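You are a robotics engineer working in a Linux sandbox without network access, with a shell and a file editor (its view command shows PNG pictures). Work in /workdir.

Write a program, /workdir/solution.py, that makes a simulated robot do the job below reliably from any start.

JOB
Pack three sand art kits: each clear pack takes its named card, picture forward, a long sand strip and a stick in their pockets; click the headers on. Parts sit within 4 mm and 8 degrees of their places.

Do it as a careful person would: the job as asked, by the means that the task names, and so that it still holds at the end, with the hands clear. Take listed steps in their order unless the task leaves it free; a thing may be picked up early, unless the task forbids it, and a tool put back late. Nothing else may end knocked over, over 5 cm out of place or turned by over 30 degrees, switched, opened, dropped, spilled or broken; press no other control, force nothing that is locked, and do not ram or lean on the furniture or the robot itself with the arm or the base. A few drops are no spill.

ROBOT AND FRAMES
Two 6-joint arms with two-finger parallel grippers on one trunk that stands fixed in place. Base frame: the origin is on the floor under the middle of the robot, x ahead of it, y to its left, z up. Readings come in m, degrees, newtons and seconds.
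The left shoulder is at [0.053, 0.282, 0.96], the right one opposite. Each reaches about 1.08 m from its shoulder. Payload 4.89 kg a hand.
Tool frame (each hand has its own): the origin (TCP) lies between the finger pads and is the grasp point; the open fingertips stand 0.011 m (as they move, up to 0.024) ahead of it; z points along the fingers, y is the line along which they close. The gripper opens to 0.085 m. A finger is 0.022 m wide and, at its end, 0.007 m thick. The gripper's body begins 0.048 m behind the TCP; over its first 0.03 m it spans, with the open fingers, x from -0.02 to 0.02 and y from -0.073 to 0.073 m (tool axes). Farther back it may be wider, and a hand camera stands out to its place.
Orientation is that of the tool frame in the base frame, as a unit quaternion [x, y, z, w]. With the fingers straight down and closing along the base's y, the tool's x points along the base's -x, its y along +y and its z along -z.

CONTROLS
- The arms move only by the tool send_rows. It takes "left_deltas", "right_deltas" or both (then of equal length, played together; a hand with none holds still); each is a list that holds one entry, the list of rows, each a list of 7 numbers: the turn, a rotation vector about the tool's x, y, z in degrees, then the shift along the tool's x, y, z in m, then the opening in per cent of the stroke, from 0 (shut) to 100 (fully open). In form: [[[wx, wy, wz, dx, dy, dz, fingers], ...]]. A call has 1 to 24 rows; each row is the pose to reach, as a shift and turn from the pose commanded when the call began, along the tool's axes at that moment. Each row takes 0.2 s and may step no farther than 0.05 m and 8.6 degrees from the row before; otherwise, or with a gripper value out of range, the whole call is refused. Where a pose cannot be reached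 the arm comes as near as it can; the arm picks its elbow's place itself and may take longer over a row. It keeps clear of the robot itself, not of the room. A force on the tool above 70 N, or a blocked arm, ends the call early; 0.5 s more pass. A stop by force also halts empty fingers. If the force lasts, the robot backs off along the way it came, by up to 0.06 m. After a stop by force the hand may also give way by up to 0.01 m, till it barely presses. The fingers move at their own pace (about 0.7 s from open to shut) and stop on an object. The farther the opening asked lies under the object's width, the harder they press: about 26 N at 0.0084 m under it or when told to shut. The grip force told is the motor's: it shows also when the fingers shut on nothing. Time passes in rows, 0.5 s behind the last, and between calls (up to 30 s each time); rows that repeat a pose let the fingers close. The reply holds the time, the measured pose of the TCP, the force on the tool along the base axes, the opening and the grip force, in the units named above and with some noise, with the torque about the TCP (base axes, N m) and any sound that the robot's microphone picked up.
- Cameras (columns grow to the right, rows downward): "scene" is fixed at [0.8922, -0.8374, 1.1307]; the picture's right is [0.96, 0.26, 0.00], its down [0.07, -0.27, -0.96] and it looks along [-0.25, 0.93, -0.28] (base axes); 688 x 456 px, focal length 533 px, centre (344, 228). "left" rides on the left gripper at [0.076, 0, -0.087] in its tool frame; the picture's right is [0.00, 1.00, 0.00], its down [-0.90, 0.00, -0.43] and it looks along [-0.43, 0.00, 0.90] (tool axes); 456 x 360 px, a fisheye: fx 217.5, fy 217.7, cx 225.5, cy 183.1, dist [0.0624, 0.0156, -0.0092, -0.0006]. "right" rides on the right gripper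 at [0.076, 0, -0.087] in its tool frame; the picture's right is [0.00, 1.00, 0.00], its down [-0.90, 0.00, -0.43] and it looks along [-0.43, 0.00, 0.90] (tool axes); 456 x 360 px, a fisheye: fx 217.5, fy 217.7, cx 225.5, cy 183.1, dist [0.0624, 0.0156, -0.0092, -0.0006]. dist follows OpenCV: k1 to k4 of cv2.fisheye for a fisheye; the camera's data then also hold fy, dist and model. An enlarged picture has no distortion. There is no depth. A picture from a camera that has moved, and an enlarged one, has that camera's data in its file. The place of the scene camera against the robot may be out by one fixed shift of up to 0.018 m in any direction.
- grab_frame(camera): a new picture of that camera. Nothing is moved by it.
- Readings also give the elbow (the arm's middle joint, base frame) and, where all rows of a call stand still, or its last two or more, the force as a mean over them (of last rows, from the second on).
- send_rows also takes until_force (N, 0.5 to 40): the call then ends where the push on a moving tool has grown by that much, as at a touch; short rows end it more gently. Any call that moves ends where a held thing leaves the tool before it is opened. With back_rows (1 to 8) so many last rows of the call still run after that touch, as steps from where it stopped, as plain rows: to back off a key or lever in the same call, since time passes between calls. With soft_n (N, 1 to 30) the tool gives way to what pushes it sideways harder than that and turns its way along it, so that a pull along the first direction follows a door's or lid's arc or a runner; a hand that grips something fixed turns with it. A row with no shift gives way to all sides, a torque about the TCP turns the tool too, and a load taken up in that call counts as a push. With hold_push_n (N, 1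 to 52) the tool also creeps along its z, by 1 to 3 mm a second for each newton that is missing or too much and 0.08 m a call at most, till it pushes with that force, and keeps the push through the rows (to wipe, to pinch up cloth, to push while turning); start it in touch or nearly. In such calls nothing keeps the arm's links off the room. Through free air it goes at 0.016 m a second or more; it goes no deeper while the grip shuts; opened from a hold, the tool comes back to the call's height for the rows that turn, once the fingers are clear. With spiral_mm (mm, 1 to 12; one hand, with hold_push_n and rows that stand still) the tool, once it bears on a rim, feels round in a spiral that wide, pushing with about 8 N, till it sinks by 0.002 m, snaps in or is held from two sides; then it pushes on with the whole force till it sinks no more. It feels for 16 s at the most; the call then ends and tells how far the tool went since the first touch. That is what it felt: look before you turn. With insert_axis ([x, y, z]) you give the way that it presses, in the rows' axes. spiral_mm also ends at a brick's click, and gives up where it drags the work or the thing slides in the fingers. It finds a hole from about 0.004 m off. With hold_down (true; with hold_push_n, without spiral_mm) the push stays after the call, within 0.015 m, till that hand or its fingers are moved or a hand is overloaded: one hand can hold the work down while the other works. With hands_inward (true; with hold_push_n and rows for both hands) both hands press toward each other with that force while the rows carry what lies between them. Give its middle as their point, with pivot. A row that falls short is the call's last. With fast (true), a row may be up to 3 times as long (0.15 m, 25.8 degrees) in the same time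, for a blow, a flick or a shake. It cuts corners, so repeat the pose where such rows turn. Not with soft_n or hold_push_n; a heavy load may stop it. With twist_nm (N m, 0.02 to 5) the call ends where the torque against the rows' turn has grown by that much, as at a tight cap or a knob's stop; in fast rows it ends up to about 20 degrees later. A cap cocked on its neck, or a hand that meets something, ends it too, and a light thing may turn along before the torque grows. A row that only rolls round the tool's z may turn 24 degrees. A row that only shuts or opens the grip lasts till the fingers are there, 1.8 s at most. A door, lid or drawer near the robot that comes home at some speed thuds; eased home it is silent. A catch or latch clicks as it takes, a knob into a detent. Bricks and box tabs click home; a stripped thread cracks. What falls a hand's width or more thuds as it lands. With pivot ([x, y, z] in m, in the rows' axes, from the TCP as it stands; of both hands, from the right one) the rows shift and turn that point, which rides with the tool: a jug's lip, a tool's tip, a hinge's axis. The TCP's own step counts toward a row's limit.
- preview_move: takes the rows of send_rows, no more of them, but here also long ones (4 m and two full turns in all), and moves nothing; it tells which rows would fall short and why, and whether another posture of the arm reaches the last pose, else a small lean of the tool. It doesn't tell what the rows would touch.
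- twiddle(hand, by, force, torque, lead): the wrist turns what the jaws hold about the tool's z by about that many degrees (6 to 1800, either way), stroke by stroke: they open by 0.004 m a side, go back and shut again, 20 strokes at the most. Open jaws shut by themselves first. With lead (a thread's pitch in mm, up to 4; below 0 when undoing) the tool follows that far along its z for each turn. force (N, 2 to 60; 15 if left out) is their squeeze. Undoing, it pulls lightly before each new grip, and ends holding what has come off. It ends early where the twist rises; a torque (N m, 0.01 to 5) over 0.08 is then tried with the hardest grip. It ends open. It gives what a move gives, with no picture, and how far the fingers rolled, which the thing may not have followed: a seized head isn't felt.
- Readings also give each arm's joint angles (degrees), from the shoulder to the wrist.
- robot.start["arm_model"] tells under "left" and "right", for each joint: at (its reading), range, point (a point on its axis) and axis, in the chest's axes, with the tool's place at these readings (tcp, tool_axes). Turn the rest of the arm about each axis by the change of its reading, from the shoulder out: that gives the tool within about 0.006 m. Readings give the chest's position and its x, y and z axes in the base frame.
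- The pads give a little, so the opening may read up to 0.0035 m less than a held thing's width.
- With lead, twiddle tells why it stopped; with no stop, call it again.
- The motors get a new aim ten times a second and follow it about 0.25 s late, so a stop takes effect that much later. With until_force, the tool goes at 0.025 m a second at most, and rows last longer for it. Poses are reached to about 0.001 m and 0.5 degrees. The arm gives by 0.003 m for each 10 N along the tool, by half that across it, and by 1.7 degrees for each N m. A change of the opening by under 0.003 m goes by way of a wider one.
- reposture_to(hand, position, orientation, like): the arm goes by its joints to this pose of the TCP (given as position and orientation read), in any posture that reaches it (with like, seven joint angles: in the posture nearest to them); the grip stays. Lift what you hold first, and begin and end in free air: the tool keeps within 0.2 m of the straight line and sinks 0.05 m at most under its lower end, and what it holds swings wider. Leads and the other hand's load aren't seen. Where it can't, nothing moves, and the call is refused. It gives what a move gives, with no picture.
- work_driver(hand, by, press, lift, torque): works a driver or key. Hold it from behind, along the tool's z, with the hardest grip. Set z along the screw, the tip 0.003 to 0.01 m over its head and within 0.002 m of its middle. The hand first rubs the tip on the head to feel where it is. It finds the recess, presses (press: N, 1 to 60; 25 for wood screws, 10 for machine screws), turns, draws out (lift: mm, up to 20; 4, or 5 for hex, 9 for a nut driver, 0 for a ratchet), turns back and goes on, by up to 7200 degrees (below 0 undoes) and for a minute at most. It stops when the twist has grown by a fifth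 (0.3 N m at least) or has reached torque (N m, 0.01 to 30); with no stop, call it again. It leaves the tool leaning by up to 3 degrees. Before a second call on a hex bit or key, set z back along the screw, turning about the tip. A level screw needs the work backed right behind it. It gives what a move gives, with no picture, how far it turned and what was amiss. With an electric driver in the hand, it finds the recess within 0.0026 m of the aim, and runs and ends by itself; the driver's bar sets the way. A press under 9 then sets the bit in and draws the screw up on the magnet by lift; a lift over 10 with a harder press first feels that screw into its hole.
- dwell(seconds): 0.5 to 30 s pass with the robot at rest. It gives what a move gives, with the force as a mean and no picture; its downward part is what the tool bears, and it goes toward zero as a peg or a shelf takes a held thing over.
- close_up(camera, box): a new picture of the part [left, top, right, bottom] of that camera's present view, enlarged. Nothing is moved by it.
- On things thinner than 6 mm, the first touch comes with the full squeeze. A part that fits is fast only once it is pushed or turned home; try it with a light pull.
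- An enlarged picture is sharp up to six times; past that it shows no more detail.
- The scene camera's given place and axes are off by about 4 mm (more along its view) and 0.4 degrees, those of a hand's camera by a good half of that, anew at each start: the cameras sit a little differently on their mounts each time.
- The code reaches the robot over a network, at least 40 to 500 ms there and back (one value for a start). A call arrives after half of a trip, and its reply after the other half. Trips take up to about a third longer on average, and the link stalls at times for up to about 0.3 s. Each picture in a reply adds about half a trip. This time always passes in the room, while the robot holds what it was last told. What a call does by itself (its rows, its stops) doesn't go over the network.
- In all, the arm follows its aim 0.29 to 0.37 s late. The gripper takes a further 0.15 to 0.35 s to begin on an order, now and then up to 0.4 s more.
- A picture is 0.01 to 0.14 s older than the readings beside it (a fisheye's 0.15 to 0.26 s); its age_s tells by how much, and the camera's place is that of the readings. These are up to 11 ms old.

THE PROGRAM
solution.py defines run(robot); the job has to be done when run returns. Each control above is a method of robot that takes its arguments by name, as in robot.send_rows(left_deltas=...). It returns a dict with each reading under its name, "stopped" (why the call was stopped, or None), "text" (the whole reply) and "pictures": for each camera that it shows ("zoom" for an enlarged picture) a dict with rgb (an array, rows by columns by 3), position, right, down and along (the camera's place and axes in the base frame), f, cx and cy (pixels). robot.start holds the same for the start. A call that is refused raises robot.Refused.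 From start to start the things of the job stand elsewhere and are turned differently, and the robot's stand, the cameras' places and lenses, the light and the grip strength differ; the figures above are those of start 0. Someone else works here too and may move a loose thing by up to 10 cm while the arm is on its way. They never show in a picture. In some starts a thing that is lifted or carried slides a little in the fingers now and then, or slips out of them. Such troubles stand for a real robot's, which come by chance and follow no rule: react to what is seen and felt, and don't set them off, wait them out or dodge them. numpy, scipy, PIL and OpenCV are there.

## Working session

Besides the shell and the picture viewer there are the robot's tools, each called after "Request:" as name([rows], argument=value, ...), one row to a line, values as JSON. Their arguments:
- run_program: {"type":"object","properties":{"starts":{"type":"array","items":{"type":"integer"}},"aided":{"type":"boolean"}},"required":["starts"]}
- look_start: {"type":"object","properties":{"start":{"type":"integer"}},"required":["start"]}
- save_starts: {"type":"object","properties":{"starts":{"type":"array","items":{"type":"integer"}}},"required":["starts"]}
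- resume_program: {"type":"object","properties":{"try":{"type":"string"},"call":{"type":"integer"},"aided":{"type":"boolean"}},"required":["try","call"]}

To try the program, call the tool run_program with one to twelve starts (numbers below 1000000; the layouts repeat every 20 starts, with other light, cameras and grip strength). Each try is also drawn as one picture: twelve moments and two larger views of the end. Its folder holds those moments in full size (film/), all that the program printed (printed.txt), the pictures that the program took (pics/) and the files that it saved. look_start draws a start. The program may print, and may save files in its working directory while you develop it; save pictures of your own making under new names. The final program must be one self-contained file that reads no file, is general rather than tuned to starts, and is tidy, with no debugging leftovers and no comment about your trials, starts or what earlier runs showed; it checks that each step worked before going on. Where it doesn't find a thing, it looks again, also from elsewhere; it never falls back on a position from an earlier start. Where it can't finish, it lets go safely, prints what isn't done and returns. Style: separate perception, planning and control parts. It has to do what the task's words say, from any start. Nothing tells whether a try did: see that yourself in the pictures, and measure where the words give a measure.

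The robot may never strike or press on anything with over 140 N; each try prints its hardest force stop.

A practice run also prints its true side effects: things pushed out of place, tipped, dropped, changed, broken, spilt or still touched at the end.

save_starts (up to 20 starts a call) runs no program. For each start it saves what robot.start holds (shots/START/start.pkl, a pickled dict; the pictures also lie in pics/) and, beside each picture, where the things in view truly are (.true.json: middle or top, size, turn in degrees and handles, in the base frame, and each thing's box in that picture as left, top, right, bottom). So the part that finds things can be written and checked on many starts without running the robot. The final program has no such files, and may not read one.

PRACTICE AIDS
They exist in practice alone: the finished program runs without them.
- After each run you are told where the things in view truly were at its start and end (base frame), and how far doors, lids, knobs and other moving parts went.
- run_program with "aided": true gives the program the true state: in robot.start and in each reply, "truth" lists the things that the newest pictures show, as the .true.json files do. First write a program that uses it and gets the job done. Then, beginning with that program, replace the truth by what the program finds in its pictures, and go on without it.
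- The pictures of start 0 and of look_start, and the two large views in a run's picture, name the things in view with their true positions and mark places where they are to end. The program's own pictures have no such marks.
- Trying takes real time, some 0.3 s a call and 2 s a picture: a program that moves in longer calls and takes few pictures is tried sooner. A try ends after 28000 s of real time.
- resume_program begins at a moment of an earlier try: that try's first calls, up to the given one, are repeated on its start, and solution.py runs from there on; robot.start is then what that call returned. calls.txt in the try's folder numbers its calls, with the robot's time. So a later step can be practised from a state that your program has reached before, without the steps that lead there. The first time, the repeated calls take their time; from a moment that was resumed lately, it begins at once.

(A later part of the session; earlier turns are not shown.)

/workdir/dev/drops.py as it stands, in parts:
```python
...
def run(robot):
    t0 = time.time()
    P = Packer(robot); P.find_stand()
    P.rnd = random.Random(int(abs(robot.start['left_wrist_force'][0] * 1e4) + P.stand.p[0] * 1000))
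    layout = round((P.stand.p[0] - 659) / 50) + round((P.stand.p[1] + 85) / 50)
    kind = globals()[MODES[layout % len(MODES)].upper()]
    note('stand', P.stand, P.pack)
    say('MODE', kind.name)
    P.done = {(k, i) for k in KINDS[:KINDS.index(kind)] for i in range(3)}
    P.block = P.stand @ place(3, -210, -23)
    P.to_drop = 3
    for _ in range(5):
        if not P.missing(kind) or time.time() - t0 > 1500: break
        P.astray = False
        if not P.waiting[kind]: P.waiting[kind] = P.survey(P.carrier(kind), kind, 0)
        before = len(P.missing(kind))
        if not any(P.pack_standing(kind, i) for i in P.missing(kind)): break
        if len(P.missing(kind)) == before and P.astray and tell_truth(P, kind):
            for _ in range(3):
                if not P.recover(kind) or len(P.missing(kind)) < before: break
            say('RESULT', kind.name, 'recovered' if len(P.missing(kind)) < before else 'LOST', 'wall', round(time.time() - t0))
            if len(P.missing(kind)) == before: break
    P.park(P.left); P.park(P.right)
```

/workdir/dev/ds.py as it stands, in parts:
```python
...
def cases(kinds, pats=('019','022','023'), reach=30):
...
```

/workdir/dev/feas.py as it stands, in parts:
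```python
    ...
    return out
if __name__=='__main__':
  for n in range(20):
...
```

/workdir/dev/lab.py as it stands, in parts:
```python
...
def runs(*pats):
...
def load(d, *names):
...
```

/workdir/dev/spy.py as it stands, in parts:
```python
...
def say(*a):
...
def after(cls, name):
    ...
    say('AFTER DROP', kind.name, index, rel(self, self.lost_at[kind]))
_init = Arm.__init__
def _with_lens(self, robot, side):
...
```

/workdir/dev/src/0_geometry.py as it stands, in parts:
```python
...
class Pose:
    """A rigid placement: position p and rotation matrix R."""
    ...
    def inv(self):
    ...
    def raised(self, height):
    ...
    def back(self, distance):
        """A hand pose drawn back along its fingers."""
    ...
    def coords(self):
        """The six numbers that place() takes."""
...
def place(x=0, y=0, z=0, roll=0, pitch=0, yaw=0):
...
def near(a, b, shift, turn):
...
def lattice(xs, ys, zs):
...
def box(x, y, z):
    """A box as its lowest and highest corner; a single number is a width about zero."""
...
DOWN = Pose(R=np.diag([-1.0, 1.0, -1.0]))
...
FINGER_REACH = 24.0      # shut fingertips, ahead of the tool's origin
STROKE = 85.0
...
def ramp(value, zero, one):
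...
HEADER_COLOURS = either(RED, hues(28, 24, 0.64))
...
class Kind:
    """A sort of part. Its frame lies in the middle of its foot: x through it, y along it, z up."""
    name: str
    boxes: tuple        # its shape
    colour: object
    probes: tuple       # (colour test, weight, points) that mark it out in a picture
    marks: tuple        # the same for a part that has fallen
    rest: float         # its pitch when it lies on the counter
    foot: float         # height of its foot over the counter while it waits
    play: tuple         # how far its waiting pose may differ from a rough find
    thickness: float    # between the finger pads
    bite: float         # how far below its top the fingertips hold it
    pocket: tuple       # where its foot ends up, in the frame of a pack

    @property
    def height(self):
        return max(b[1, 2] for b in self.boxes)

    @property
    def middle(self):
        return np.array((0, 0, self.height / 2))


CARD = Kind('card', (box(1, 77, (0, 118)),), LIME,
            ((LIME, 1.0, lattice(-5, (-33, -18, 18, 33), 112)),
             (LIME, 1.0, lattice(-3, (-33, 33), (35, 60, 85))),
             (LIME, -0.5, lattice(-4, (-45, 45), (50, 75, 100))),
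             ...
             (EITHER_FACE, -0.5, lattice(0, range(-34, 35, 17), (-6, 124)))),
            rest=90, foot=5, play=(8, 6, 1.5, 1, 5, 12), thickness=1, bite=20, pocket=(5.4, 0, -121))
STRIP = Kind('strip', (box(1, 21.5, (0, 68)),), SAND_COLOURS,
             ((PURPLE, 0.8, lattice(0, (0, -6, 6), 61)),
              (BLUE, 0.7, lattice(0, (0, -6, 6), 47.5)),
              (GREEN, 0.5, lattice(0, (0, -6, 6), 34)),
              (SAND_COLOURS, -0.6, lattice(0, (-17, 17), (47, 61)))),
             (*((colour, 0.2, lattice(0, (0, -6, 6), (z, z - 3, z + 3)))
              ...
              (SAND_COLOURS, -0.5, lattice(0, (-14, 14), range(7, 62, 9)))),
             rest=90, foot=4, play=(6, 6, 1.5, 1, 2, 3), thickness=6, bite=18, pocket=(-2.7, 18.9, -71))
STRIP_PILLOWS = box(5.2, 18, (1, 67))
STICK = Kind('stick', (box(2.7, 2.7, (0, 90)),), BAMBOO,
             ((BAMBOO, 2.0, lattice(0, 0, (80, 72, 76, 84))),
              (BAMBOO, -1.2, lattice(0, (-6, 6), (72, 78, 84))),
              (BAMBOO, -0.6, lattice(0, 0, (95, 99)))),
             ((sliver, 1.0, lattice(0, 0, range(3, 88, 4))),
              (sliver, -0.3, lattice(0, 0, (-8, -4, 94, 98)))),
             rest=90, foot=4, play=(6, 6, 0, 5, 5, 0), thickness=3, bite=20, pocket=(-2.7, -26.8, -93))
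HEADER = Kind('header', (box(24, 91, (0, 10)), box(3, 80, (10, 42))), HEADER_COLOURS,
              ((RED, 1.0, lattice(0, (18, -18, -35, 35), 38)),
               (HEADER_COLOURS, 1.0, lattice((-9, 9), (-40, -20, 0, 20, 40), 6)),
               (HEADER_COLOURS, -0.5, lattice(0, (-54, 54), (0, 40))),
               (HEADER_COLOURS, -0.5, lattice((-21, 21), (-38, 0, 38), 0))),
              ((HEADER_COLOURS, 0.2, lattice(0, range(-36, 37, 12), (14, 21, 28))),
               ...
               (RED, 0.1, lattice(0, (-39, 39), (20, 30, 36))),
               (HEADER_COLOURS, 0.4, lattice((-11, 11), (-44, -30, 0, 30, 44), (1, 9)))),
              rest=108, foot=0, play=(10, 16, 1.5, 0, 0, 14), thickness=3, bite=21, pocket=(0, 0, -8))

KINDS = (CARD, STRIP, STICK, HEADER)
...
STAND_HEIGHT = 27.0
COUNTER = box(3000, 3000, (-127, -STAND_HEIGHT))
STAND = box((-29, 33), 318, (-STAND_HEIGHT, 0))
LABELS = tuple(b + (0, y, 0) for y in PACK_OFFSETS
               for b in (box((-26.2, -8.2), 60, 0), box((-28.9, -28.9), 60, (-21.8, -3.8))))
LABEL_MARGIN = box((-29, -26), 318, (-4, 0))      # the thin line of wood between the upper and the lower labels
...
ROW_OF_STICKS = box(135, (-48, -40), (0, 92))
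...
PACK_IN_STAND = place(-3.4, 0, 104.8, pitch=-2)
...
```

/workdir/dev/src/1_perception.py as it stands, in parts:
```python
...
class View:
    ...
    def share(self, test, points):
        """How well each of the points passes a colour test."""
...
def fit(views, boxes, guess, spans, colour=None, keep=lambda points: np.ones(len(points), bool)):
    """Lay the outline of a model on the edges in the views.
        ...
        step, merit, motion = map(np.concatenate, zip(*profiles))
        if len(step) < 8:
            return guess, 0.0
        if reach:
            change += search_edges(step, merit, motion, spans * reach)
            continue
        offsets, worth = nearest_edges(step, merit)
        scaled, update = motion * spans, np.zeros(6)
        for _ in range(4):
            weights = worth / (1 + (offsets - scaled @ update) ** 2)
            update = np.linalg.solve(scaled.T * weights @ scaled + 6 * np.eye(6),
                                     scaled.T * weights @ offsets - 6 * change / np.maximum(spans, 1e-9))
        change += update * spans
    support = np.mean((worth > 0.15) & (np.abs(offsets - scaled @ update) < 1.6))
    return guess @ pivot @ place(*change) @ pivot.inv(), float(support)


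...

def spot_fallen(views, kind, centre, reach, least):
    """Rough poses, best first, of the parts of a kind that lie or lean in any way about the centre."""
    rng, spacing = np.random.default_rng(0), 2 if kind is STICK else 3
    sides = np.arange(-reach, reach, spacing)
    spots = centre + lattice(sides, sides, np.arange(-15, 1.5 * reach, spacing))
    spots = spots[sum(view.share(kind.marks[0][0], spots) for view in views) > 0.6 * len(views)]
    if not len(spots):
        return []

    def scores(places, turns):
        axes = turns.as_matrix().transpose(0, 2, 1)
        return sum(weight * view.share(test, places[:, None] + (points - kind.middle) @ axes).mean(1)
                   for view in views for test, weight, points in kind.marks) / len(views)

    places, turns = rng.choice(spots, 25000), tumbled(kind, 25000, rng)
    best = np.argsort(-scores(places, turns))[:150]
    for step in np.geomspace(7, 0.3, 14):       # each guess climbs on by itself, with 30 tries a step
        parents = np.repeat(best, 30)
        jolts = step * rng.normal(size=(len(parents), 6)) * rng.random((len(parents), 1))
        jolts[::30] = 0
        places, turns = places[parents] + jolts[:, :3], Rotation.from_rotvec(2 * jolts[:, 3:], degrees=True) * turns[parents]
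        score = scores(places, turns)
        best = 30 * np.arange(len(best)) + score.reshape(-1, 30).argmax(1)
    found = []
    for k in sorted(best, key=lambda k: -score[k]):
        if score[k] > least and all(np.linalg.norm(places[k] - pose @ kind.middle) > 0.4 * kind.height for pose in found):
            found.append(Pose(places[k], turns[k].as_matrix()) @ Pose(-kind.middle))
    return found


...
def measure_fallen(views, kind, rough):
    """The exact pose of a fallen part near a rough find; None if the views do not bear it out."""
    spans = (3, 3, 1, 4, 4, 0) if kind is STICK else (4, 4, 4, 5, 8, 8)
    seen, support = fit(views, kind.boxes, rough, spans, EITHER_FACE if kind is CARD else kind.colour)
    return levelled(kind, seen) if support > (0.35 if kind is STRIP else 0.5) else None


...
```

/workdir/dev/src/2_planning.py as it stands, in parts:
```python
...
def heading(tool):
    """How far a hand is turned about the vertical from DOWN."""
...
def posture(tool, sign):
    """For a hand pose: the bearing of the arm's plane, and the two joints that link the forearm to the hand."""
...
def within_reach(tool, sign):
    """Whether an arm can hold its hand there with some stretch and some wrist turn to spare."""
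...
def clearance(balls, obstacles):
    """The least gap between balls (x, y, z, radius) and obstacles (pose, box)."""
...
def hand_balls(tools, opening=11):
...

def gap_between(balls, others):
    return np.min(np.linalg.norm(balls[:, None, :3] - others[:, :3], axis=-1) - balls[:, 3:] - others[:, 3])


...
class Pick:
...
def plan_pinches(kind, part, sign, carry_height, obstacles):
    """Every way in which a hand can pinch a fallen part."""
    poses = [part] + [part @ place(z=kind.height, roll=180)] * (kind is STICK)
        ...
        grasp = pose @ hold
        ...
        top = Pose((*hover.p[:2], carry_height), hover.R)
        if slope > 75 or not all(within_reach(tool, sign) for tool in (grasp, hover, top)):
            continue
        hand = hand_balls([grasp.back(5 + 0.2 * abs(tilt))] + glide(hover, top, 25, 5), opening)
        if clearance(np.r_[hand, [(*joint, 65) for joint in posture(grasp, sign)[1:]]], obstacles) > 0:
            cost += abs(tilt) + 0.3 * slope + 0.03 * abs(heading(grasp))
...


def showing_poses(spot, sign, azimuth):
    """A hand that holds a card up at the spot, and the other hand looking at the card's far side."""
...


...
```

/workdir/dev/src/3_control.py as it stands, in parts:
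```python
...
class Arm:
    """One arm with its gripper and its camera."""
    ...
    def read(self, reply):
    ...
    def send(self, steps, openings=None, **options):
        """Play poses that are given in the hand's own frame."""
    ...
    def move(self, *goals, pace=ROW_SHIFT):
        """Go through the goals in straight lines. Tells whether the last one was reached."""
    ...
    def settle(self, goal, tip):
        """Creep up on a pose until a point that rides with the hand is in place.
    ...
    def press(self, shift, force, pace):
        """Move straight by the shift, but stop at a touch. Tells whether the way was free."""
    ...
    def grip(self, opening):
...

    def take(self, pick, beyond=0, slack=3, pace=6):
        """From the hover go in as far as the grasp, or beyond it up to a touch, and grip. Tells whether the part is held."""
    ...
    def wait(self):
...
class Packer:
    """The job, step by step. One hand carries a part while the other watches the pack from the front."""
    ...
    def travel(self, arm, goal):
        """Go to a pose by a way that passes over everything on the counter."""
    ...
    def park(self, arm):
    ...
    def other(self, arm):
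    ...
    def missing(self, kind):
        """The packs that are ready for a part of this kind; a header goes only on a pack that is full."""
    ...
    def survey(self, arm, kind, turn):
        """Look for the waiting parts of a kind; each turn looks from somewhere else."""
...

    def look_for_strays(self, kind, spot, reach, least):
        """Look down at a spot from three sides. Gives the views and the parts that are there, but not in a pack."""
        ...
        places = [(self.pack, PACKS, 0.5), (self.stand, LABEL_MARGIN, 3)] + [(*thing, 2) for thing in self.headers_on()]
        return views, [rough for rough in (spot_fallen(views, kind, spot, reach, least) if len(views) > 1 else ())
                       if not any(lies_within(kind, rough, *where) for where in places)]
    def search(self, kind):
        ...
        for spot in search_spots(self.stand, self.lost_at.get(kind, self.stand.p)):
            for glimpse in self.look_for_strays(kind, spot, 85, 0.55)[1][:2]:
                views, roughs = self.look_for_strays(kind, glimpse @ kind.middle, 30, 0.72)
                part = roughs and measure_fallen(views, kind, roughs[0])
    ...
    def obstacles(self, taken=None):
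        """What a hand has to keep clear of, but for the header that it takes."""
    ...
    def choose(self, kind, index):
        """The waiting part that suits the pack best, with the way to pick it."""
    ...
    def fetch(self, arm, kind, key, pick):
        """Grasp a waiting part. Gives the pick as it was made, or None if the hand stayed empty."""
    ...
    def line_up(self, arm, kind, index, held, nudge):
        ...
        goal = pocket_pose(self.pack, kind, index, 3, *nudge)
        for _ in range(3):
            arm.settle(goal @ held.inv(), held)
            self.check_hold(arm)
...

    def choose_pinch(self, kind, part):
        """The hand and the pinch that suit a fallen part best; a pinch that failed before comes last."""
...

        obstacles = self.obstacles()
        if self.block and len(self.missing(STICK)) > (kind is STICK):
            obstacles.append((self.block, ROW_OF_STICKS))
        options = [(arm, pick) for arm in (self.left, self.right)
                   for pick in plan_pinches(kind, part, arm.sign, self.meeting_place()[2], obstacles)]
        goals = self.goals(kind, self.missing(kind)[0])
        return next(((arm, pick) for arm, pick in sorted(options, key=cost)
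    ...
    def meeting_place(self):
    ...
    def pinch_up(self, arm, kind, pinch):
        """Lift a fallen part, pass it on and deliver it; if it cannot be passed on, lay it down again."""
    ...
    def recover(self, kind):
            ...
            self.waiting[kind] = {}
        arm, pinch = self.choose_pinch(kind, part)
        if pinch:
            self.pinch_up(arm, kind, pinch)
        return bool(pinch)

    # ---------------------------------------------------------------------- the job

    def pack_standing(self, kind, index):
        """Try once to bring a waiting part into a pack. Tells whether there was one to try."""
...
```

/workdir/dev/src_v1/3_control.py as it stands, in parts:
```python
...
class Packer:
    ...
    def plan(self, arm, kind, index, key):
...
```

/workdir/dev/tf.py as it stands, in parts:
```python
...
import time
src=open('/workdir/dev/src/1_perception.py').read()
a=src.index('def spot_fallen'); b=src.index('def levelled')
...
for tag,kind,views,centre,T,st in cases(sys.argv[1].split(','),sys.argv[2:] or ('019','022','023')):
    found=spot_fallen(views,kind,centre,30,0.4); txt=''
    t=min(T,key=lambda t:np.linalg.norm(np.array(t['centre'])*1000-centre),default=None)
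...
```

```bash
cd /workdir/dev; python3 - <<'E'
def sub(f,a,b):
    s=open(f).read(); assert s.count(a)==1,(f,a,s.count(a)); open(f,'w').write(s.replace(a,b))
G,P,L,C=['src/'+n for n in ('0_geometry.py','1_perception.py','2_planning.py','3_control.py')]
sub(G,'''               (HEADER_COLOURS, 0.4, lattice((-11, 11), (-44, -30, 0, 30, 44), (1, 9)))),
''','''               (HEADER_COLOURS, 0.4, lattice((-11, 11), (-44, -30, 0, 30, 44), (1, 9))),
               (HEADER_COLOURS, -0.1, lattice((-12, 12), (-49, 49), (0, 10))),
               (HEADER_COLOURS, -0.1, lattice((-16, 16), (-44, 0, 44), (-3, 13))),
               (HEADER_COLOURS, -0.1, lattice((-4, 4), (-42, 0, 42), 46))),
''')
sub(G,'''        return np.array((0, 0, self.height / 2))
''','''        return np.array((0, 0, self.height / 2))

    def points(self, count):
        """Points spread through the part, that many along each edge."""
        return np.concatenate([lattice(*np.linspace(*corners, count).T) for corners in self.boxes])
''')
sub(P,"def spot_fallen(views, kind, centre, reach, least):","def spot_fallen(views, kind, centre, reach, least, counter):")
sub(P,'''        return sum(weight * view.share(test, places[:, None] + (points - kind.middle) @ axes).mean(1)
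                   for view in views for test, weight, points in kind.marks) / len(views)
''','''        sunk = counter - places[:, 2] - ((kind.points(2) - kind.middle) @ axes)[..., 2].min(1)
        return sum(weight * view.share(test, places[:, None] + (points - kind.middle) @ axes).mean(1)
                   for view in views for test, weight, points in kind.marks) / len(views) - ramp(sunk, 4, 30)
''')
sub(C,"spot_fallen(views, kind, spot, reach, least)","spot_fallen(views, kind, spot, reach, least, self.stand.p[2] - STAND_HEIGHT)")
sub('tf.py',"centre,30,0.4)","centre,30,0.4,st.p[2]-27)")
E
(python3 tf.py header > /tmp/h.txt &  python3 tf.py stick > /tmp/s.txt; wait); cat /tmp/h.txt /tmp/s.txt
```

```text
100.1 3 108  | 0.93 0.95 [1, 0, -2] 108 | 0.85 0.42 [-16, -4, 11] 18 | 0.72 0.29 [-17, -12, 39] 56
103.1 3 108  | 0.91 0.54 [1, -1, 1] 101 | 0.75 0.34 [-2, 14, 17] 159
107.1 3 108  | 0.91 0.91 [0, 1, -2] 108 | 0.77 0.38 [4, 12, 12] 152 | 0.67 0.29 [-9, 14, 32] 107
231.1 3 159  | 0.90 0.67 [0, 1, -3] 159 | 0.83 0.58 [1, 0, 25] 21 | 0.71 0.42 [12, 13, -2] 3
231.2 3 0  | 0.82 0.59 [14, 41, -1] 62 | 0.79 0.17 [-3, 24, 1] 8 | 0.73 0.14 [3, 39, -13] 109
231.3 3 --  | 0.82 0.59 [-47, -77, -6] 61 | 0.77 0.21 [-67, -80, 2] 160 | 0.73 0.17 [-49, -85, 13] 21
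231.4 3 --  | 0.79 0.71 [-47, -77, -7] 60 | 0.78 0.18 [-64, -94, -5] 9 | 0.76 0.16 [-60, -76, -14] 115
231.5 3 0  | 0.82 0.62 [15, 42, -1] 59 | 0.74 0.16 [7, 24, 3] 3 | 0.74 0.16 [-3, 39, 1] 143
232.1 3 0  | 0.88 0.47 [0, -3, -1] 2 | 0.81 0.46 [3, 2, -20] 156 | 0.72 0.49 [1, -19, -10] 2
232.2 3 0  | 0.77 0.46 [1, -1, -2] 3 | 0.62 0.23 [-8, -17, -1] 166 | 0.61 0.25 [-5, -1, 16] 42
232.3 3 0  | 0.90 0.54 [2, -6, -11] 7 | 0.85 0.55 [4, -4, -18] 1 | 0.78 0.52 [3, -18, -17] 1
232.4 3 0  | 0.77 0.44 [-2, 3, -22] 22 | 0.71 0.41 [1, -1, 0] 3 | 0.66 0.40 [-4, -12, -13] 23
232.5 3 108  | 0.93 0.89 [0, 1, -1] 108 | 0.73 0.38 [4, -11, 12] 12 | 0.63 0.11 [17, -20, -3] 109
232.6 3 0  | 0.92 0.85 [0, 0, 0] 0 | 0.64 0.47 [8, 14, 3] 6 | 0.58 0.40 [-14, -23, 0] 3
232.7 3 0  | 0.89 0.72 [0, 0, 0] 0 | 0.65 0.45 [10, 15, 2] 4 | 0.57 0.46 [-10, -19, -1] 0
232.8 3 0  | 0.90 0.78 [0, 0, 0] 0 | 0.61 0.47 [11, 18, 0] 3 | 0.58 0.53 [-10, -15, 0] 0
100.1 3 90  | 0.85 0.80 [0, -1, 1] 90
100.2 3 90  | 0.94 0.78 [-1, 2, -1] 90
100.3 3 90  | 0.90 0.76 [-3, -1, -2] 90
101.1 3 90  | 1.00 0.86 [0, 0, 0] 90
101.2 3 90  | 1.00 0.88 [-2, 1, -2] 90
103.1 3 90  | 1.00 0.59 [1, 1, -1] 90 | 0.72 0.40 [4, 25, 30] 102
103.2 3 3  | 0.48 0.31 [-13, -2, 1] 173
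103.3 3 90  | 1.00 0.85 [-1, -1, 3] 90
107.1 3 90  | 0.88 0.78 [0, 0, -2] 90 | 0.64 0.50 [30, 6, 19] 90
107.2 3 89  | 1.00 0.85 [0, 1, -3] 90
113.1 3 85  | 1.00 0.82 [1, 2, 4] 90
113.2 3 90  | 0.91 0.70 [-1, 1, -3] 90
116.1 3 90  | 1.00 0.90 [0, -1, 1] 90 | 0.72 0.68 [22, 39, 24] 90 | 0.58 0.65 [22, -24, 24] 90
116.2 3 90  | 0.84 0.57 [2, -2, 2] 90 | 0.51 0.43 [16, -39, 5] 95
203.1 3 -- 
203.2 3 --  | 1.00 0.84 [12, -293, -25] 90
203.3 3 --  | 0.96 0.63 [15, -296, -24] 90
203.4 3 --  | 1.00 0.87 [14, -295, -25] 90
203.5 3 --  | 1.00 0.77 [14, -291, -26] 90
203.6 3 --  | 0.83 0.52 [146, -334, 3] 55
203.7 3 --  | 0.86 0.56 [144, -332, -1] 59
220.1 3 --  | 0.78 0.54 [-25, -109, -11] 80 | 0.62 0.42 [-30, -79, 16] 169
227.1 3 90  | 0.91 0.64 [-1, 2, 1] 90 | 0.71 0.57 [17, -31, 24] 90
233.1 3 90  | 1.00 0.86 [0, -1, 0] 90 | 0.76 0.49 [33, 4, 20] 100
233.2 3 90  | 1.00 0.78 [-5, -3, 0] 90
233.3 3 -- 
233.4 3 90  | 1.00 0.84 [0, 0, 0] 90 | 0.75 0.68 [20, -17, 25] 90
```

```bash
cd /workdir/dev; cat > /tmp/e.py <<'E'
exec(open('/workdir/dev/lab.py').read())
ims=[]
for d in runs('023'):
    L=load(d,'stand','drop'); st=L[0][1][0]
    v=[a[2] for n,a,o in L if n=='drop'][0]
    seen,s=fit([v],[box((-116,-116),(-400,400),(-27,-27))+[[0,0,0],[300,0,0]]],st,(15,0,0,0,0,0),None,lambda p:p[:,0]<-115)
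    print(d[-3:],(st.inv()@seen).p.round(1),round(s,2),st.p.round())
E
python3 /tmp/e.py
```

```text
220 [1. 0. 0.] 1.0 [756. 116. 786.]
221 [-12.3   0.    0. ] 0.97 [706. 115. 787.]
222 [1.4 0.  0. ] 1.0 [707.  15. 787.]
223 [1. 0. 0.] 1.0 [656. -35. 787.]
227 [-7.7 -0.   0. ] 0.94 [806.  65. 787.]
228 [-2.3  0.   0. ] 1.0 [756.  16. 787.]
229 [1.3 0.  0. ] 1.0 [656. -35. 786.]
230 [-0.4  0.   0. ] 1.0 [706.  66. 787.]
231 [-6.5  0.   0. ] 0.97 [706.  15. 786.]
232 [-7.6  0.   0. ] 0.89 [756. -35. 786.]
233 [-8. -0.  0.] 0.96 [756. -85. 787.]
234 [-1.8  0.   0. ] 0.9 [757.  14. 787.]
```

```bash
cd /workdir/dev; python3 - <<'E'
def sub(f,a,b):
    s=open(f).read(); assert s.count(a)==1,(f,a,s.count(a)); open(f,'w').write(s.replace(a,b))
G,P,L,C=['src/'+n for n in ('0_geometry.py','1_perception.py','2_planning.py','3_control.py')]
sub(G,"    rest: float         # its pitch when it lies on the counter\n","    clear: float        # how well these marks fit in a sure find\n    rest: float         # its pitch when it lies on the counter\n")
sub(G,"            rest=90, foot=5,","            clear=0.72, rest=90, foot=5,")
sub(G,"             rest=90, foot=4, play=(6, 6, 1.5, 1, 2, 3)","             clear=0.56, rest=90, foot=4, play=(6, 6, 1.5, 1, 2, 3)")
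sub(G,"             rest=90, foot=4, play=(6, 6, 0, 5, 5, 0)","             clear=0.8, rest=90, foot=4, play=(6, 6, 0, 5, 5, 0)")
sub(G,"              rest=108, foot=0,","              clear=0.74, rest=108, foot=0,")
sub(G,"STAND = box((-29, 33), 318, (-STAND_HEIGHT, 0))\n","STAND = box((-29, 33), 318, (-STAND_HEIGHT, 0))\nLEDGE = -96.0           # no part is slid further out than this towards the counter's front edge\n")
sub(P,"support > (0.35 if kind is STRIP else 0.5)","support > (0.35 if kind is STRIP else 0.45)")
sub(P,"def spot_fallen(views, kind, centre, reach, least, counter):","def spot_fallen(views, kind, centre, reach, doubt, counter):")
sub(P,"if score[k] > least and all(","if score[k] > kind.clear - doubt and all(")
sub(C,"def look_for_strays(self, kind, spot, reach, least):","def look_for_strays(self, kind, spot, reach, doubt):")
sub(C,"spot, reach, least, self","spot, reach, doubt, self")
sub(C,"spot, 85, 0.55)","spot, 85, 0.18)")
sub(C,"kind.middle, 30, 0.72)","kind.middle, 30, 0)")
sub('spy.py',"kind, spot, reach, least):","kind, spot, reach, doubt):")
sub('tf.py',"centre,30,0.4,","centre,30,0.3,")
sub(L,'''        if slope > 75 or not all(''','''        if slope > 75 or width > STROKE / 2 and abs(grasp.R[2, 1]) > 0.1:     # one finger would miss a card's lower edge
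            continue
        if not all(''')
sub(L,'''def showing_poses(''','''def laid_down(kind, part, counter):
    """The pose of a part once it has come to rest on the counter just where it is."""
    flat = place(*part @ kind.middle, pitch=kind.rest, yaw=np.degrees(np.arctan2(-part.R[0, 1], part.R[1, 1]))) @ Pose(-kind.middle)
    return flat.raised(counter - (flat @ kind.points(2))[:, 2].min())


def sliding_holds(kind, part, azimuth):
    """Poses of a shut hand that can slide a part along a heading: behind a stick if possible, or else on top."""
    for ahead, lean, turn in itertools.product((-6, 4) if kind is STICK else (4,), (0, 7, 14, 22, 30), (0, 180, 90, -90)):
        leading_edge = place(*part @ kind.middle, yaw=azimuth) @ place(x=ahead, pitch=lean)
        yield leading_edge @ place(x=-7 if turn % 180 else -11, yaw=turn) @ DOWN.back(FINGER_REACH)


def plan_slide(kind, part, sign, stand, carry_height, obstacles):
    """How a hand best slides a hemmed-in part to where it can be pinched: merit, touch and shift; None if no way."""
    body, counter = kind.points(7), stand.p[2] - STAND_HEIGHT
    things = [(pose, corners) for pose, corners in obstacles if corners is not COUNTER]
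    cores = [(pose, corners + [[3], [-3]]) for pose, corners in things if np.ptp(corners, axis=0).min() > 6]

    def gap(pose, others):
        return clearance(np.c_[pose @ body, np.zeros(len(body))], others)

    def is_free(tool):
        return within_reach(tool, sign) and clearance(np.r_[hand_balls([tool.raised(2)], 0), arm_balls(tool, sign)], things) > 1

    def merit(pose):
        pinches = itertools.islice(plan_pinches(kind, pose, sign, carry_height, obstacles), 16)
        return len(list(pinches)) + 0.1 * min(gap(pose, things), 60)

    plans = []
    for azimuth in stand.coords()[5] + np.arange(0, 360, 30):
        step = place(yaw=azimuth) @ (5, 0, 0)
        tool = next((tool for tool in sliding_holds(kind, part, azimuth)
                     if all(is_free(tool.back(d)) for d in (0, 30)) and within_reach(tool.raised(200), sign)), None)
        for count in range(1, 23 if tool else 0):
            moved = Pose(count * step) @ part
            outward = (stand.inv() @ moved @ kind.middle)[0] < min(LEDGE, (stand.inv() @ part @ kind.middle)[0])
            if outward or gap(moved, cores) == 0 or not is_free(Pose(count * step) @ tool):
                break
            if count > 2 and gap(laid_down(kind, moved, counter), things) > 3:
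                plans.append((count, tool, step, laid_down(kind, moved, counter)))
    rated = [(merit(goal) - 0.15 * count, tool, count * step) for count, tool, step, goal in plans]
    if not rated:
        return None
    worth, tool, shift = max(rated, key=lambda plan: plan[0])
    hover = tool.back(30)
    return worth, Pick(Pose(), tool, hover, (hover, Pose((*hover.p[:2], carry_height), hover.R)), 0, 0), shift


def showing_poses(''')
sub(L,"clearance(np.r_[hand, [(*joint, 65) for joint in posture(grasp, sign)[1:]]], obstacles)","clearance(np.r_[hand, arm_balls(grasp, sign)], obstacles)")
sub(L,'''def gap_between(''','''def arm_balls(tool, sign):
    return np.array([(*joint, 65) for joint in posture(tool, sign)[1:]])


def gap_between(''')
E
cat > mkposes.py <<'E'
exec(open('/workdir/dev/ds.py').read())
out=[]
for tag,kind,views,centre,T,st in cases(sys.argv[1].split(','),sys.argv[2:] or ('019','022','023')):
    found=spot_fallen(views,kind,centre,30,0,st.p[2]-27)
    part=found and measure_fallen(views,kind,found[0])
    if part and not any(o[0][:3]==tag[:3] and o[1]==kind.name and np.linalg.norm(Pose(o[2],o[3])@kind.middle-part@kind.middle)<12 for o in out): out.append((tag,kind.name,part.p,part.R,st.p,st.R))
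    elif not part: print('unfound',tag,kind.name)
pickle.dump(out,open(f'/workdir/dev/poses_{sys.argv[1]}.pkl','wb'))
E
(python3 mkposes.py card,header & python3 mkposes.py strip,stick; wait)
```

```text
unfound 100.2 strip
unfound 103.3 stick
unfound 203.1 stick
unfound 220.1 stick
unfound 233.3 stick
unfound 103.2 card
unfound 232.4 header
```

```bash
cd /workdir/dev; cat > tp.py <<'E'
exec(open('/workdir/dev/lab.py').read())
import time
class A:
    def __init__(s,sign): s.sign=sign
def packer(st,kind,index,sticks=True):
    pk=Packer.__new__(Packer); pk.stand=st; pk.pack=st@PACK_IN_STAND; pk.left,pk.right=A(1),A(-1)
    pk.block=st@place(6,-210,-23); pk.rails=[st@place(x,y,-22) for x,y in ((3,305),(59,227),(-53,383))]
    pk.waiting={k:{} for k in KINDS}; pk.pinched=[]; pk.names=['fish','car','deer']
    pk.done={(k,i) for k in KINDS[:KINDS.index(kind)] for i in range(3)}|{(kind,i) for i in range(3) if i!=index}
    if not sticks: pk.done|={(STICK,i) for i in range(3)}
    return pk
if __name__=='__main__':
  for n,name,p,R,sp,sR in pickle.load(open(f'/workdir/dev/poses_{sys.argv[1]}.pkl','rb')):
    kind=globals()[name.upper()]; part=Pose(p,R); pk=packer(Pose(sp,sR),kind,2,kind is not STRIP); t=time.time()
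    direct=None
    if kind in (STRIP,HEADER) and part.R[2,2]>0.75:
        pk.waiting[kind]={0:part}; direct=pk.choose(kind,2)[1]; pk.waiting[kind]={}
    arm,pick=pk.choose_pinch(kind,part); txt=''
    if not pick and not direct:
        for sign in (1,-1):
            s=plan_slide(kind,part,sign,pk.stand,pk.meeting_place()[2],pk.obstacles())
            txt+=' | '+(f'{s[0]:.0f} {s[2][:2].round()} lean {np.degrees(np.arccos(-s[1].grasp.R[2,2])):.0f} head {heading(s[1].grasp):.0f}' if s else 'none')
    print(n,name,(pk.stand.inv()@part@kind.middle).round().astype(int).tolist(),Rotation.from_matrix(R).as_euler('ZYZ',degrees=True).round().astype(int).tolist(),'direct' if direct else '',(arm.sign,round(pick.cost)) if pick else '',txt,round(time.time()-t,1))
E
(python3 tp.py card,header > /tmp/h.txt 2>&1 &  python3 tp.py strip,stick > /tmp/s.txt 2>&1; wait); cat /tmp/h.txt /tmp/s.txt | grep -v -i warn
```

```text
100.1 card [-89, 110, -26] [0, 90, 0]  (1, 0)  0.4
100.2 card [26, 172, 28] [-143, 34, 180]  (1, 39)  0.4
100.3 card [9, 305, -5] [1, 90, 0]  (1, 0)  0.3
100.4 header [113, -124, -20] [10, 108, 0]    | 5 [-38.  65.] lean 14 head 120 | 2 [-17.  10.] lean 22 head 150 3.0
101.1 card [0, 291, -7] [-41, 90, 0]  (1, 1)  0.6
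101.2 card [-103, 7, -28] [179, 90, 0]  (1, 0)  0.4
103.1 card [-54, 275, -19] [94, 90, 0]  (1, 15)  0.6
103.3 header [-83, -82, -18] [-75, 101, 0]  (-1, 4)  0.3
107.1 card [-91, 131, -27] [-179, 90, 0]  (1, 0)  0.4
107.2 card [1, 268, -5] [173, 90, 0]  (1, 0)  0.3
107.3 header [121, -456, -21] [-121, 108, 0]  (-1, 6)  0.2
113.1 card [-51, 207, -19] [-128, 90, 0]  (1, 2)  0.6
116.1 card [5, 214, 28] [91, 101, 90]    | 16 [-50.   0.] lean 0 head -0 | none 3.5
116.2 card [-32, 210, -10] [89, 101, 0]  (1, 6)  0.6
116.3 card [-86, -100, -14] [-1, 73, 180]  (1, 12)  1.6
200.1 card [24, 360, -9] [-84, 79, 0]  (1, 6)  0.5
203.1 card [-52, 305, -15] [-180, 101, 0]  (1, 15)  0.4
228.1 card [-61, 303, -16] [0, 80, 0]  (1, 15)  0.3
228.2 card [27, 326, -9] [-90, 90, -18]    | 19 [95. 55.] lean 14 head 30 | none 7.3
230.1 card [-74, 37, -27] [91, 90, 0]    | 18 [-22.  12.] lean 0 head -30 | 18 [-22.  12.] lean 0 head -30 37.9
231.1 header [-38, 72, -9] [-173, 159, 0]  (1, 53)  0.4
231.2 header [-47, -78, -7] [9, 62, 0]  (-1, 11)  0.4
232.1 header [-20, 79, 19] [119, 3, -124]    | none | none 5.8
232.5 header [76, -353, -19] [111, 108, 0]  (-1, 6)  0.2
232.6 header [89, -429, -6] [25, 0, -59] direct   0.0
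234.1 card [-91, 102, -25] [-180, 90, 0]  (1, 0)  0.4
234.2 card [-8, 185, -8] [8, 90, -20]    | 16 [-87.  50.] lean 7 head -120 | none 3.8
100.1 strip [22, -194, -2] [82, 90, 0]  (-1, 2)  0.2
100.3 stick [-68, -30, -25] [64, 90, 0]  (1, 2)  0.8
100.4 stick [-17, -129, -1] [103, 90, 0]  (-1, 27)  0.9
100.5 stick [14, -280, -28] [1, 90, 0]    | none | 20 [  0. -55.] lean 30 head 0 3.8
101.1 strip [-54, -216, 19] [-91, 15, -90] direct (-1, 49)  0.3
101.2 strip [4, -199, 19] [98, 28, 90] direct (-1, 21)  0.3
101.3 stick [-45, -299, -26] [-171, 90, 0]  (-1, 0)  0.9
101.4 stick [-86, -89, -27] [-17, 90, 0]  (1, 1)  1.2
103.1 strip [66, -202, 22] [82, 17, -90] direct (-1, 25)  0.4
103.2 stick [-33, -29, -27] [90, 90, 0]    | none | none 2.7
103.4 stick [-4, -168, -23] [-10, 90, 0]  (-1, 38)  0.4
107.1 strip [-42, -63, -25] [88, 90, 0]    | 20 [-50.   0.] lean 30 head -90 | 20 [-50.   0.] lean 30 head -90 22.6
107.2 stick [-55, -108, -28] [120, 90, 0]  (-1, 14)  0.7
107.3 stick [135, -263, -28] [-5, 90, 0]  (-1, 13)  0.2
113.1 strip [-79, 62, -26] [103, 90, 0]  (-1, 10)  0.4
113.2 strip [2, -201, 12] [-90, 90, 90]  (-1, 3)  0.3
113.3 stick [-51, 129, -19] [-106, 90, 0]  (1, 53)  0.7
113.4 stick [-49, 25, -29] [113, 90, 0]  (-1, 40)  0.7
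116.1 strip [-96, -143, -22] [-179, 90, 0]  (-1, 0)  0.3
116.2 strip [2, -201, 2] [-69, 90, 0]  (-1, 2)  0.4
116.3 stick [-50, 45, -25] [-93, 90, 0]    | 21 [-45.   0.] lean 30 head -90 | 21 [-45.   0.] lean 30 head -90 22.3
116.4 stick [-4, -201, 5] [-67, 90, 0]  (-1, 2)  1.0
200.1 strip [39, -210, -1] [180, 90, 0]  (-1, 0)  0.2
203.2 stick [12, -293, -25] [162, 90, 0]  (-1, 1)  0.6
203.6 stick [146, -334, 3] [174, 55, 0]  (-1, 25)  0.7
221.1 strip [-56, -201, 20] [102, 19, 77] direct (-1, 24)  0.3
221.2 strip [6, -210, 10] [-21, 0, 19] direct (-1, 48)  0.2
223.1 strip [-41, -96, 6] [-178, 0, 180]  (1, 57)  2.8
223.2 strip [60, -160, -25] [24, 90, 0]    | none | 18 [110.  -0.] lean 7 head 90 6.1
227.1 stick [-45, -66, -24] [-87, 90, 0]    | 20 [-50.   0.] lean 22 head -90 | 20 [-50.   0.] lean 22 head -90 26.3
229.1 strip [-82, -89, -23] [178, 90, 0]  (-1, 0)  0.2
229.2 strip [21, -212, 0] [-14, 90, 0]  (-1, 0)  0.1
233.1 stick [-60, 100, -25] [122, 90, 0]  (-1, 10)  0.7
233.4 stick [-48, 20, -25] [73, 90, 0]    | 20 [-45.  -0.] lean 14 head 0 | 20 [-45.  -0.] lean 14 head 0 20.5
```

```bash
cd /workdir/dev; python3 - <<'E'
def sub(f,a,b):
    s=open(f).read(); assert s.count(a)==1,(f,a,s.count(a)); open(f,'w').write(s.replace(a,b))
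G,P,L,C=['src/'+n for n in ('0_geometry.py','1_perception.py','2_planning.py','3_control.py')]
sub(L,'''    for ahead, lean, turn in itertools.product((-6, 4) if kind is STICK else (4,), (0, 7, 14, 22, 30), (0, 180, 90, -90)):
        leading_edge = place(*part @ kind.middle, yaw=azimuth) @ place(x=ahead, pitch=lean)
''','''    middle, body = part @ kind.middle, part @ kind.points(9)
    top = body[np.linalg.norm((body - middle)[:, :2], axis=1) < 10, 2].max()
    for ahead, lean, turn in itertools.product((-6, 4) if kind is STICK else (4,), (0, 7, 14, 22, 30), (0, 180, 90, -90)):
        leading_edge = place(*middle[:2], top, yaw=azimuth) @ place(x=ahead, pitch=lean)
''')
sub(L,"clearance(np.r_[hand_balls([tool.raised(2)], 0), arm_balls(tool, sign)], things) > 1","clearance(np.r_[hand_balls([tool.raised(3)], 0), arm_balls(tool, sign)], things) > 1")
sub(L,'''                     if all(is_free(tool.back(d)) for d in (0, 30)) and within_reach(tool.raised(200), sign)), None)''',
'''                     if is_free(tool) and all(is_free(tool.back(30).raised(h)) for h in range(0, 201, 40))), None)''')
sub(C,'''    def take(self''','''    def wipe(self, shift):
        """Move sideways by the shift while the fingertips bear lightly on what is under them."""
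        count = int(np.clip(np.linalg.norm(shift) / 2.5, 4, self.ROWS))
        self.send([Pose(self.pose.R.T @ shift * max(k, 0) / count) for k in range(-1, count + 1)], hold_push_n=4)

    def take(self''')
sub(C,'''        obstacles = self.obstacles()
        if self.block and len(self.missing(STICK)) > (kind is STICK):
            obstacles.append((self.block, ROW_OF_STICKS))
        options = [(arm, pick) for arm in (self.left, self.right)
                   for pick in plan_pinches(kind, part, arm.sign, self.meeting_place()[2], obstacles)]
''','''        options = [(arm, pick) for arm in (self.left, self.right)
                   for pick in plan_pinches(kind, part, arm.sign, self.meeting_place()[2], self.around_stray(kind))]
''')
sub(C,'''    def choose_pinch(self, kind, part):''','''    def around_stray(self, kind):
        """What a hand has to keep clear of when it goes for a fallen part."""
        sticks_stand = self.block and len(self.missing(STICK)) > (kind is STICK)
        return self.obstacles() + ([(self.block, ROW_OF_STICKS)] if sticks_stand else [])

    def slide(self, kind, part):
        """Slide a fallen part to a freer place with the shut fingertips. Tells whether there was a way to try."""
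        plans = {arm: plan for arm in (self.left, self.right)
                 if (plan := plan_slide(kind, part, arm.sign, self.stand, self.meeting_place()[2], self.around_stray(kind)))}
        if not plans:
            return False
        arm = max(plans, key=lambda arm: plans[arm][0] + 0.005 * arm.sign * part.p[1])
        _, touch, shift = plans[arm]
        self.park(self.other(arm))
        if self.hover(arm, touch):
            arm.settle(touch.hover, Pose())
            if not arm.press(touch.grasp.back(-12).p - arm.pose.p, force=3, pace=1.5) and near(arm.pose, touch.grasp, 15, 3):
                arm.wipe(shift)
                self.lost_at[kind] = self.lost_at[kind] + shift
            arm.move(arm.pose.back(30), pace=10)
        return True

    def choose_pinch(self, kind, part):''')
sub(C,'''        arm, pinch = self.choose_pinch(kind, part)
        if pinch:
            self.pinch_up(arm, kind, pinch)
''','''        arm, pinch = self.choose_pinch(kind, part)
        tries = sum(np.linalg.norm((tried - part @ kind.middle)[:2]) < 45 for tried in self.pinched)
        if (not pinch or tries % 3 == 2) and self.slide(kind, part):
            self.pinched = []
            return True
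        if pinch:
            self.pinch_up(arm, kind, pinch)
''')
sub(C,"for _ in range(4):\n                    if not (self.missing","for _ in range(6):\n                    if not (self.missing")
sub('spy.py',"_init = Arm.__init__","""@after(Arm, 'wipe')
def _(self, out, shift):
    say('WIPE', self.side, shift, self.pose.p, self.force, 'lean', round(np.degrees(np.arccos(-self.pose.R[2, 2]))))
@after(Packer, 'slide')
def _(self, out, *a):
    if not out: say('NO SLIDE')
_init = Arm.__init__""")
sub('drops.py',"            for _ in range(3):\n                if not P.recover","            for _ in range(5):\n                if not P.recover")
sub('drops.py',"time.time() - t0 > 1500","time.time() - t0 > 1000")
sub('drops.py',"    P.to_drop = 3\n","    if kind is STICK and EXPERIMENT(P): return stick_trials(P, robot)\n    P.to_drop = 3\n")
E
cat > exp3.py <<'E'
EXPERIMENT = lambda P: P.stand.p[0] < 780
def stick_trials(P, robot):
    arm = P.right
    P.waiting[HEADER] = P.survey(arm, HEADER, 0)
    P.waiting[STICK] = P.survey(arm, STICK, 0)
    key, pick = P.choose(STICK, 2); pick = P.fetch(arm, STICK, key, pick)
    arm.move(*pick.way, pace=20)
    spots = [P.stand @ (x, y, -27) for x in (0, 60, 110) for y in (-380, -450, -520)] + [P.stand @ (150, y, -27) for y in (-120, -200)]
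    spot = max(spots, key=lambda s: min(np.linalg.norm((s - h.p)[:2]) for h in P.waiting[HEADER].values()))
    lay = place(*spot, pitch=25) @ pick.hold
    P.travel(arm, lay.raised(60)); arm.press(np.array((0, 0, -58.)), 3, 3); arm.grip(30); arm.move(arm.pose.raised(100))
    variants = [(f, t, o, off) for off in (0, 2.5, -2.5) for f, t, o in ((5, 0, 0), (15, 0, 0), (30, 0, 0), (12, 20, 0), (12, 0, 1), (12, 0, 2))]
    for force, tilt, style, off in variants:
        arm.opening = 12
        arm.move(Pose((*spot[:2], 900), arm.pose.R))
        T = [t for t in robot.grab_frame(camera='right')['truth'] if 'stick' in t['name'] and t['tilt'] > 80 and t['centre'][2] > 0.7]
        if not T: say('no stick'); break
        spot = np.array(T[0]['centre']) * 1000
        part = place(*spot, pitch=90, yaw=T[0]['yaw'] - 90) @ Pose(-STICK.middle)
        grasp = min(((part @ place(z=40) @ place(pitch=90) @ place(pitch=tilt) @ place(yaw=f, y=off)).back(24) for f in (0, 180)), key=lambda g: abs(heading(g)))
        arm.move(grasp.back(60)); arm.settle(grasp.back(20), Pose())
        arm.press(grasp.back(-7).p - arm.pose.p, 5, 1.5); z0 = arm.pose.p[2]; y = (grasp.inv() @ arm.pose.p)[1] + off
        steps = {0: [0] * 4, 1: [8, 8, 8, 4.5, 4.5, 4.5, 0, 0, 0, 0], 2: [1.5] * 4}[style]
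        arm.send([Pose()] * (6 + len(steps)), [12] * 6 + steps, hold_push_n=force); arm.opening = steps[-1]
        z1, w1, f1 = arm.pose.p[2], arm.width, arm.force[2]
        arm.move(arm.pose.back(25), pace=6); w2 = arm.wait(); 
        T = [t for t in robot.grab_frame(camera='right')['truth'] if 'stick' in t['name'] and t['tilt'] > 40]
        say('TRIAL', force, tilt, style, 'y', float(y), 'z', float(z0), float(z1), 'w', float(w1), float(w2), 'f', float(f1), 'in hand', T and arm.pose.inv() @ (np.array(T[0]['centre']) * 1000), T and T[0]['tilt'])
        arm.press(arm.pose.back(-24).p - arm.pose.p, 3, 2); arm.grip(12); arm.move(arm.pose.back(40))
    P.park(arm)
E
./build.sh spy.py drops.py exp3.py; python3 tp.py card,header 2>&1 | grep "|"
```

```text
1848 ../solution.py
100.4 header [113, -124, -20] [10, 108, 0]    | 5 [-13.  22.] lean 22 head 120 | 2 [-22.  12.] lean 22 head 150 2.3
116.1 card [5, 214, 28] [91, 101, 90]    | 16 [-50.   0.] lean 7 head -0 | none 1.9
228.2 card [27, 326, -9] [-90, 90, -18]    | 19 [95. 55.] lean 0 head 30 | none 3.6
230.1 card [-74, 37, -27] [91, 90, 0]    | 18 [-22.  12.] lean 0 head -30 | 18 [-22.  12.] lean 0 head -30 20.8
232.1 header [-20, 79, 19] [119, 3, -124]    | none | none 3.3
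234.2 card [-8, 185, -8] [8, 90, -20]    | 16 [-87.  50.] lean 7 head -120 | none 2.1
```

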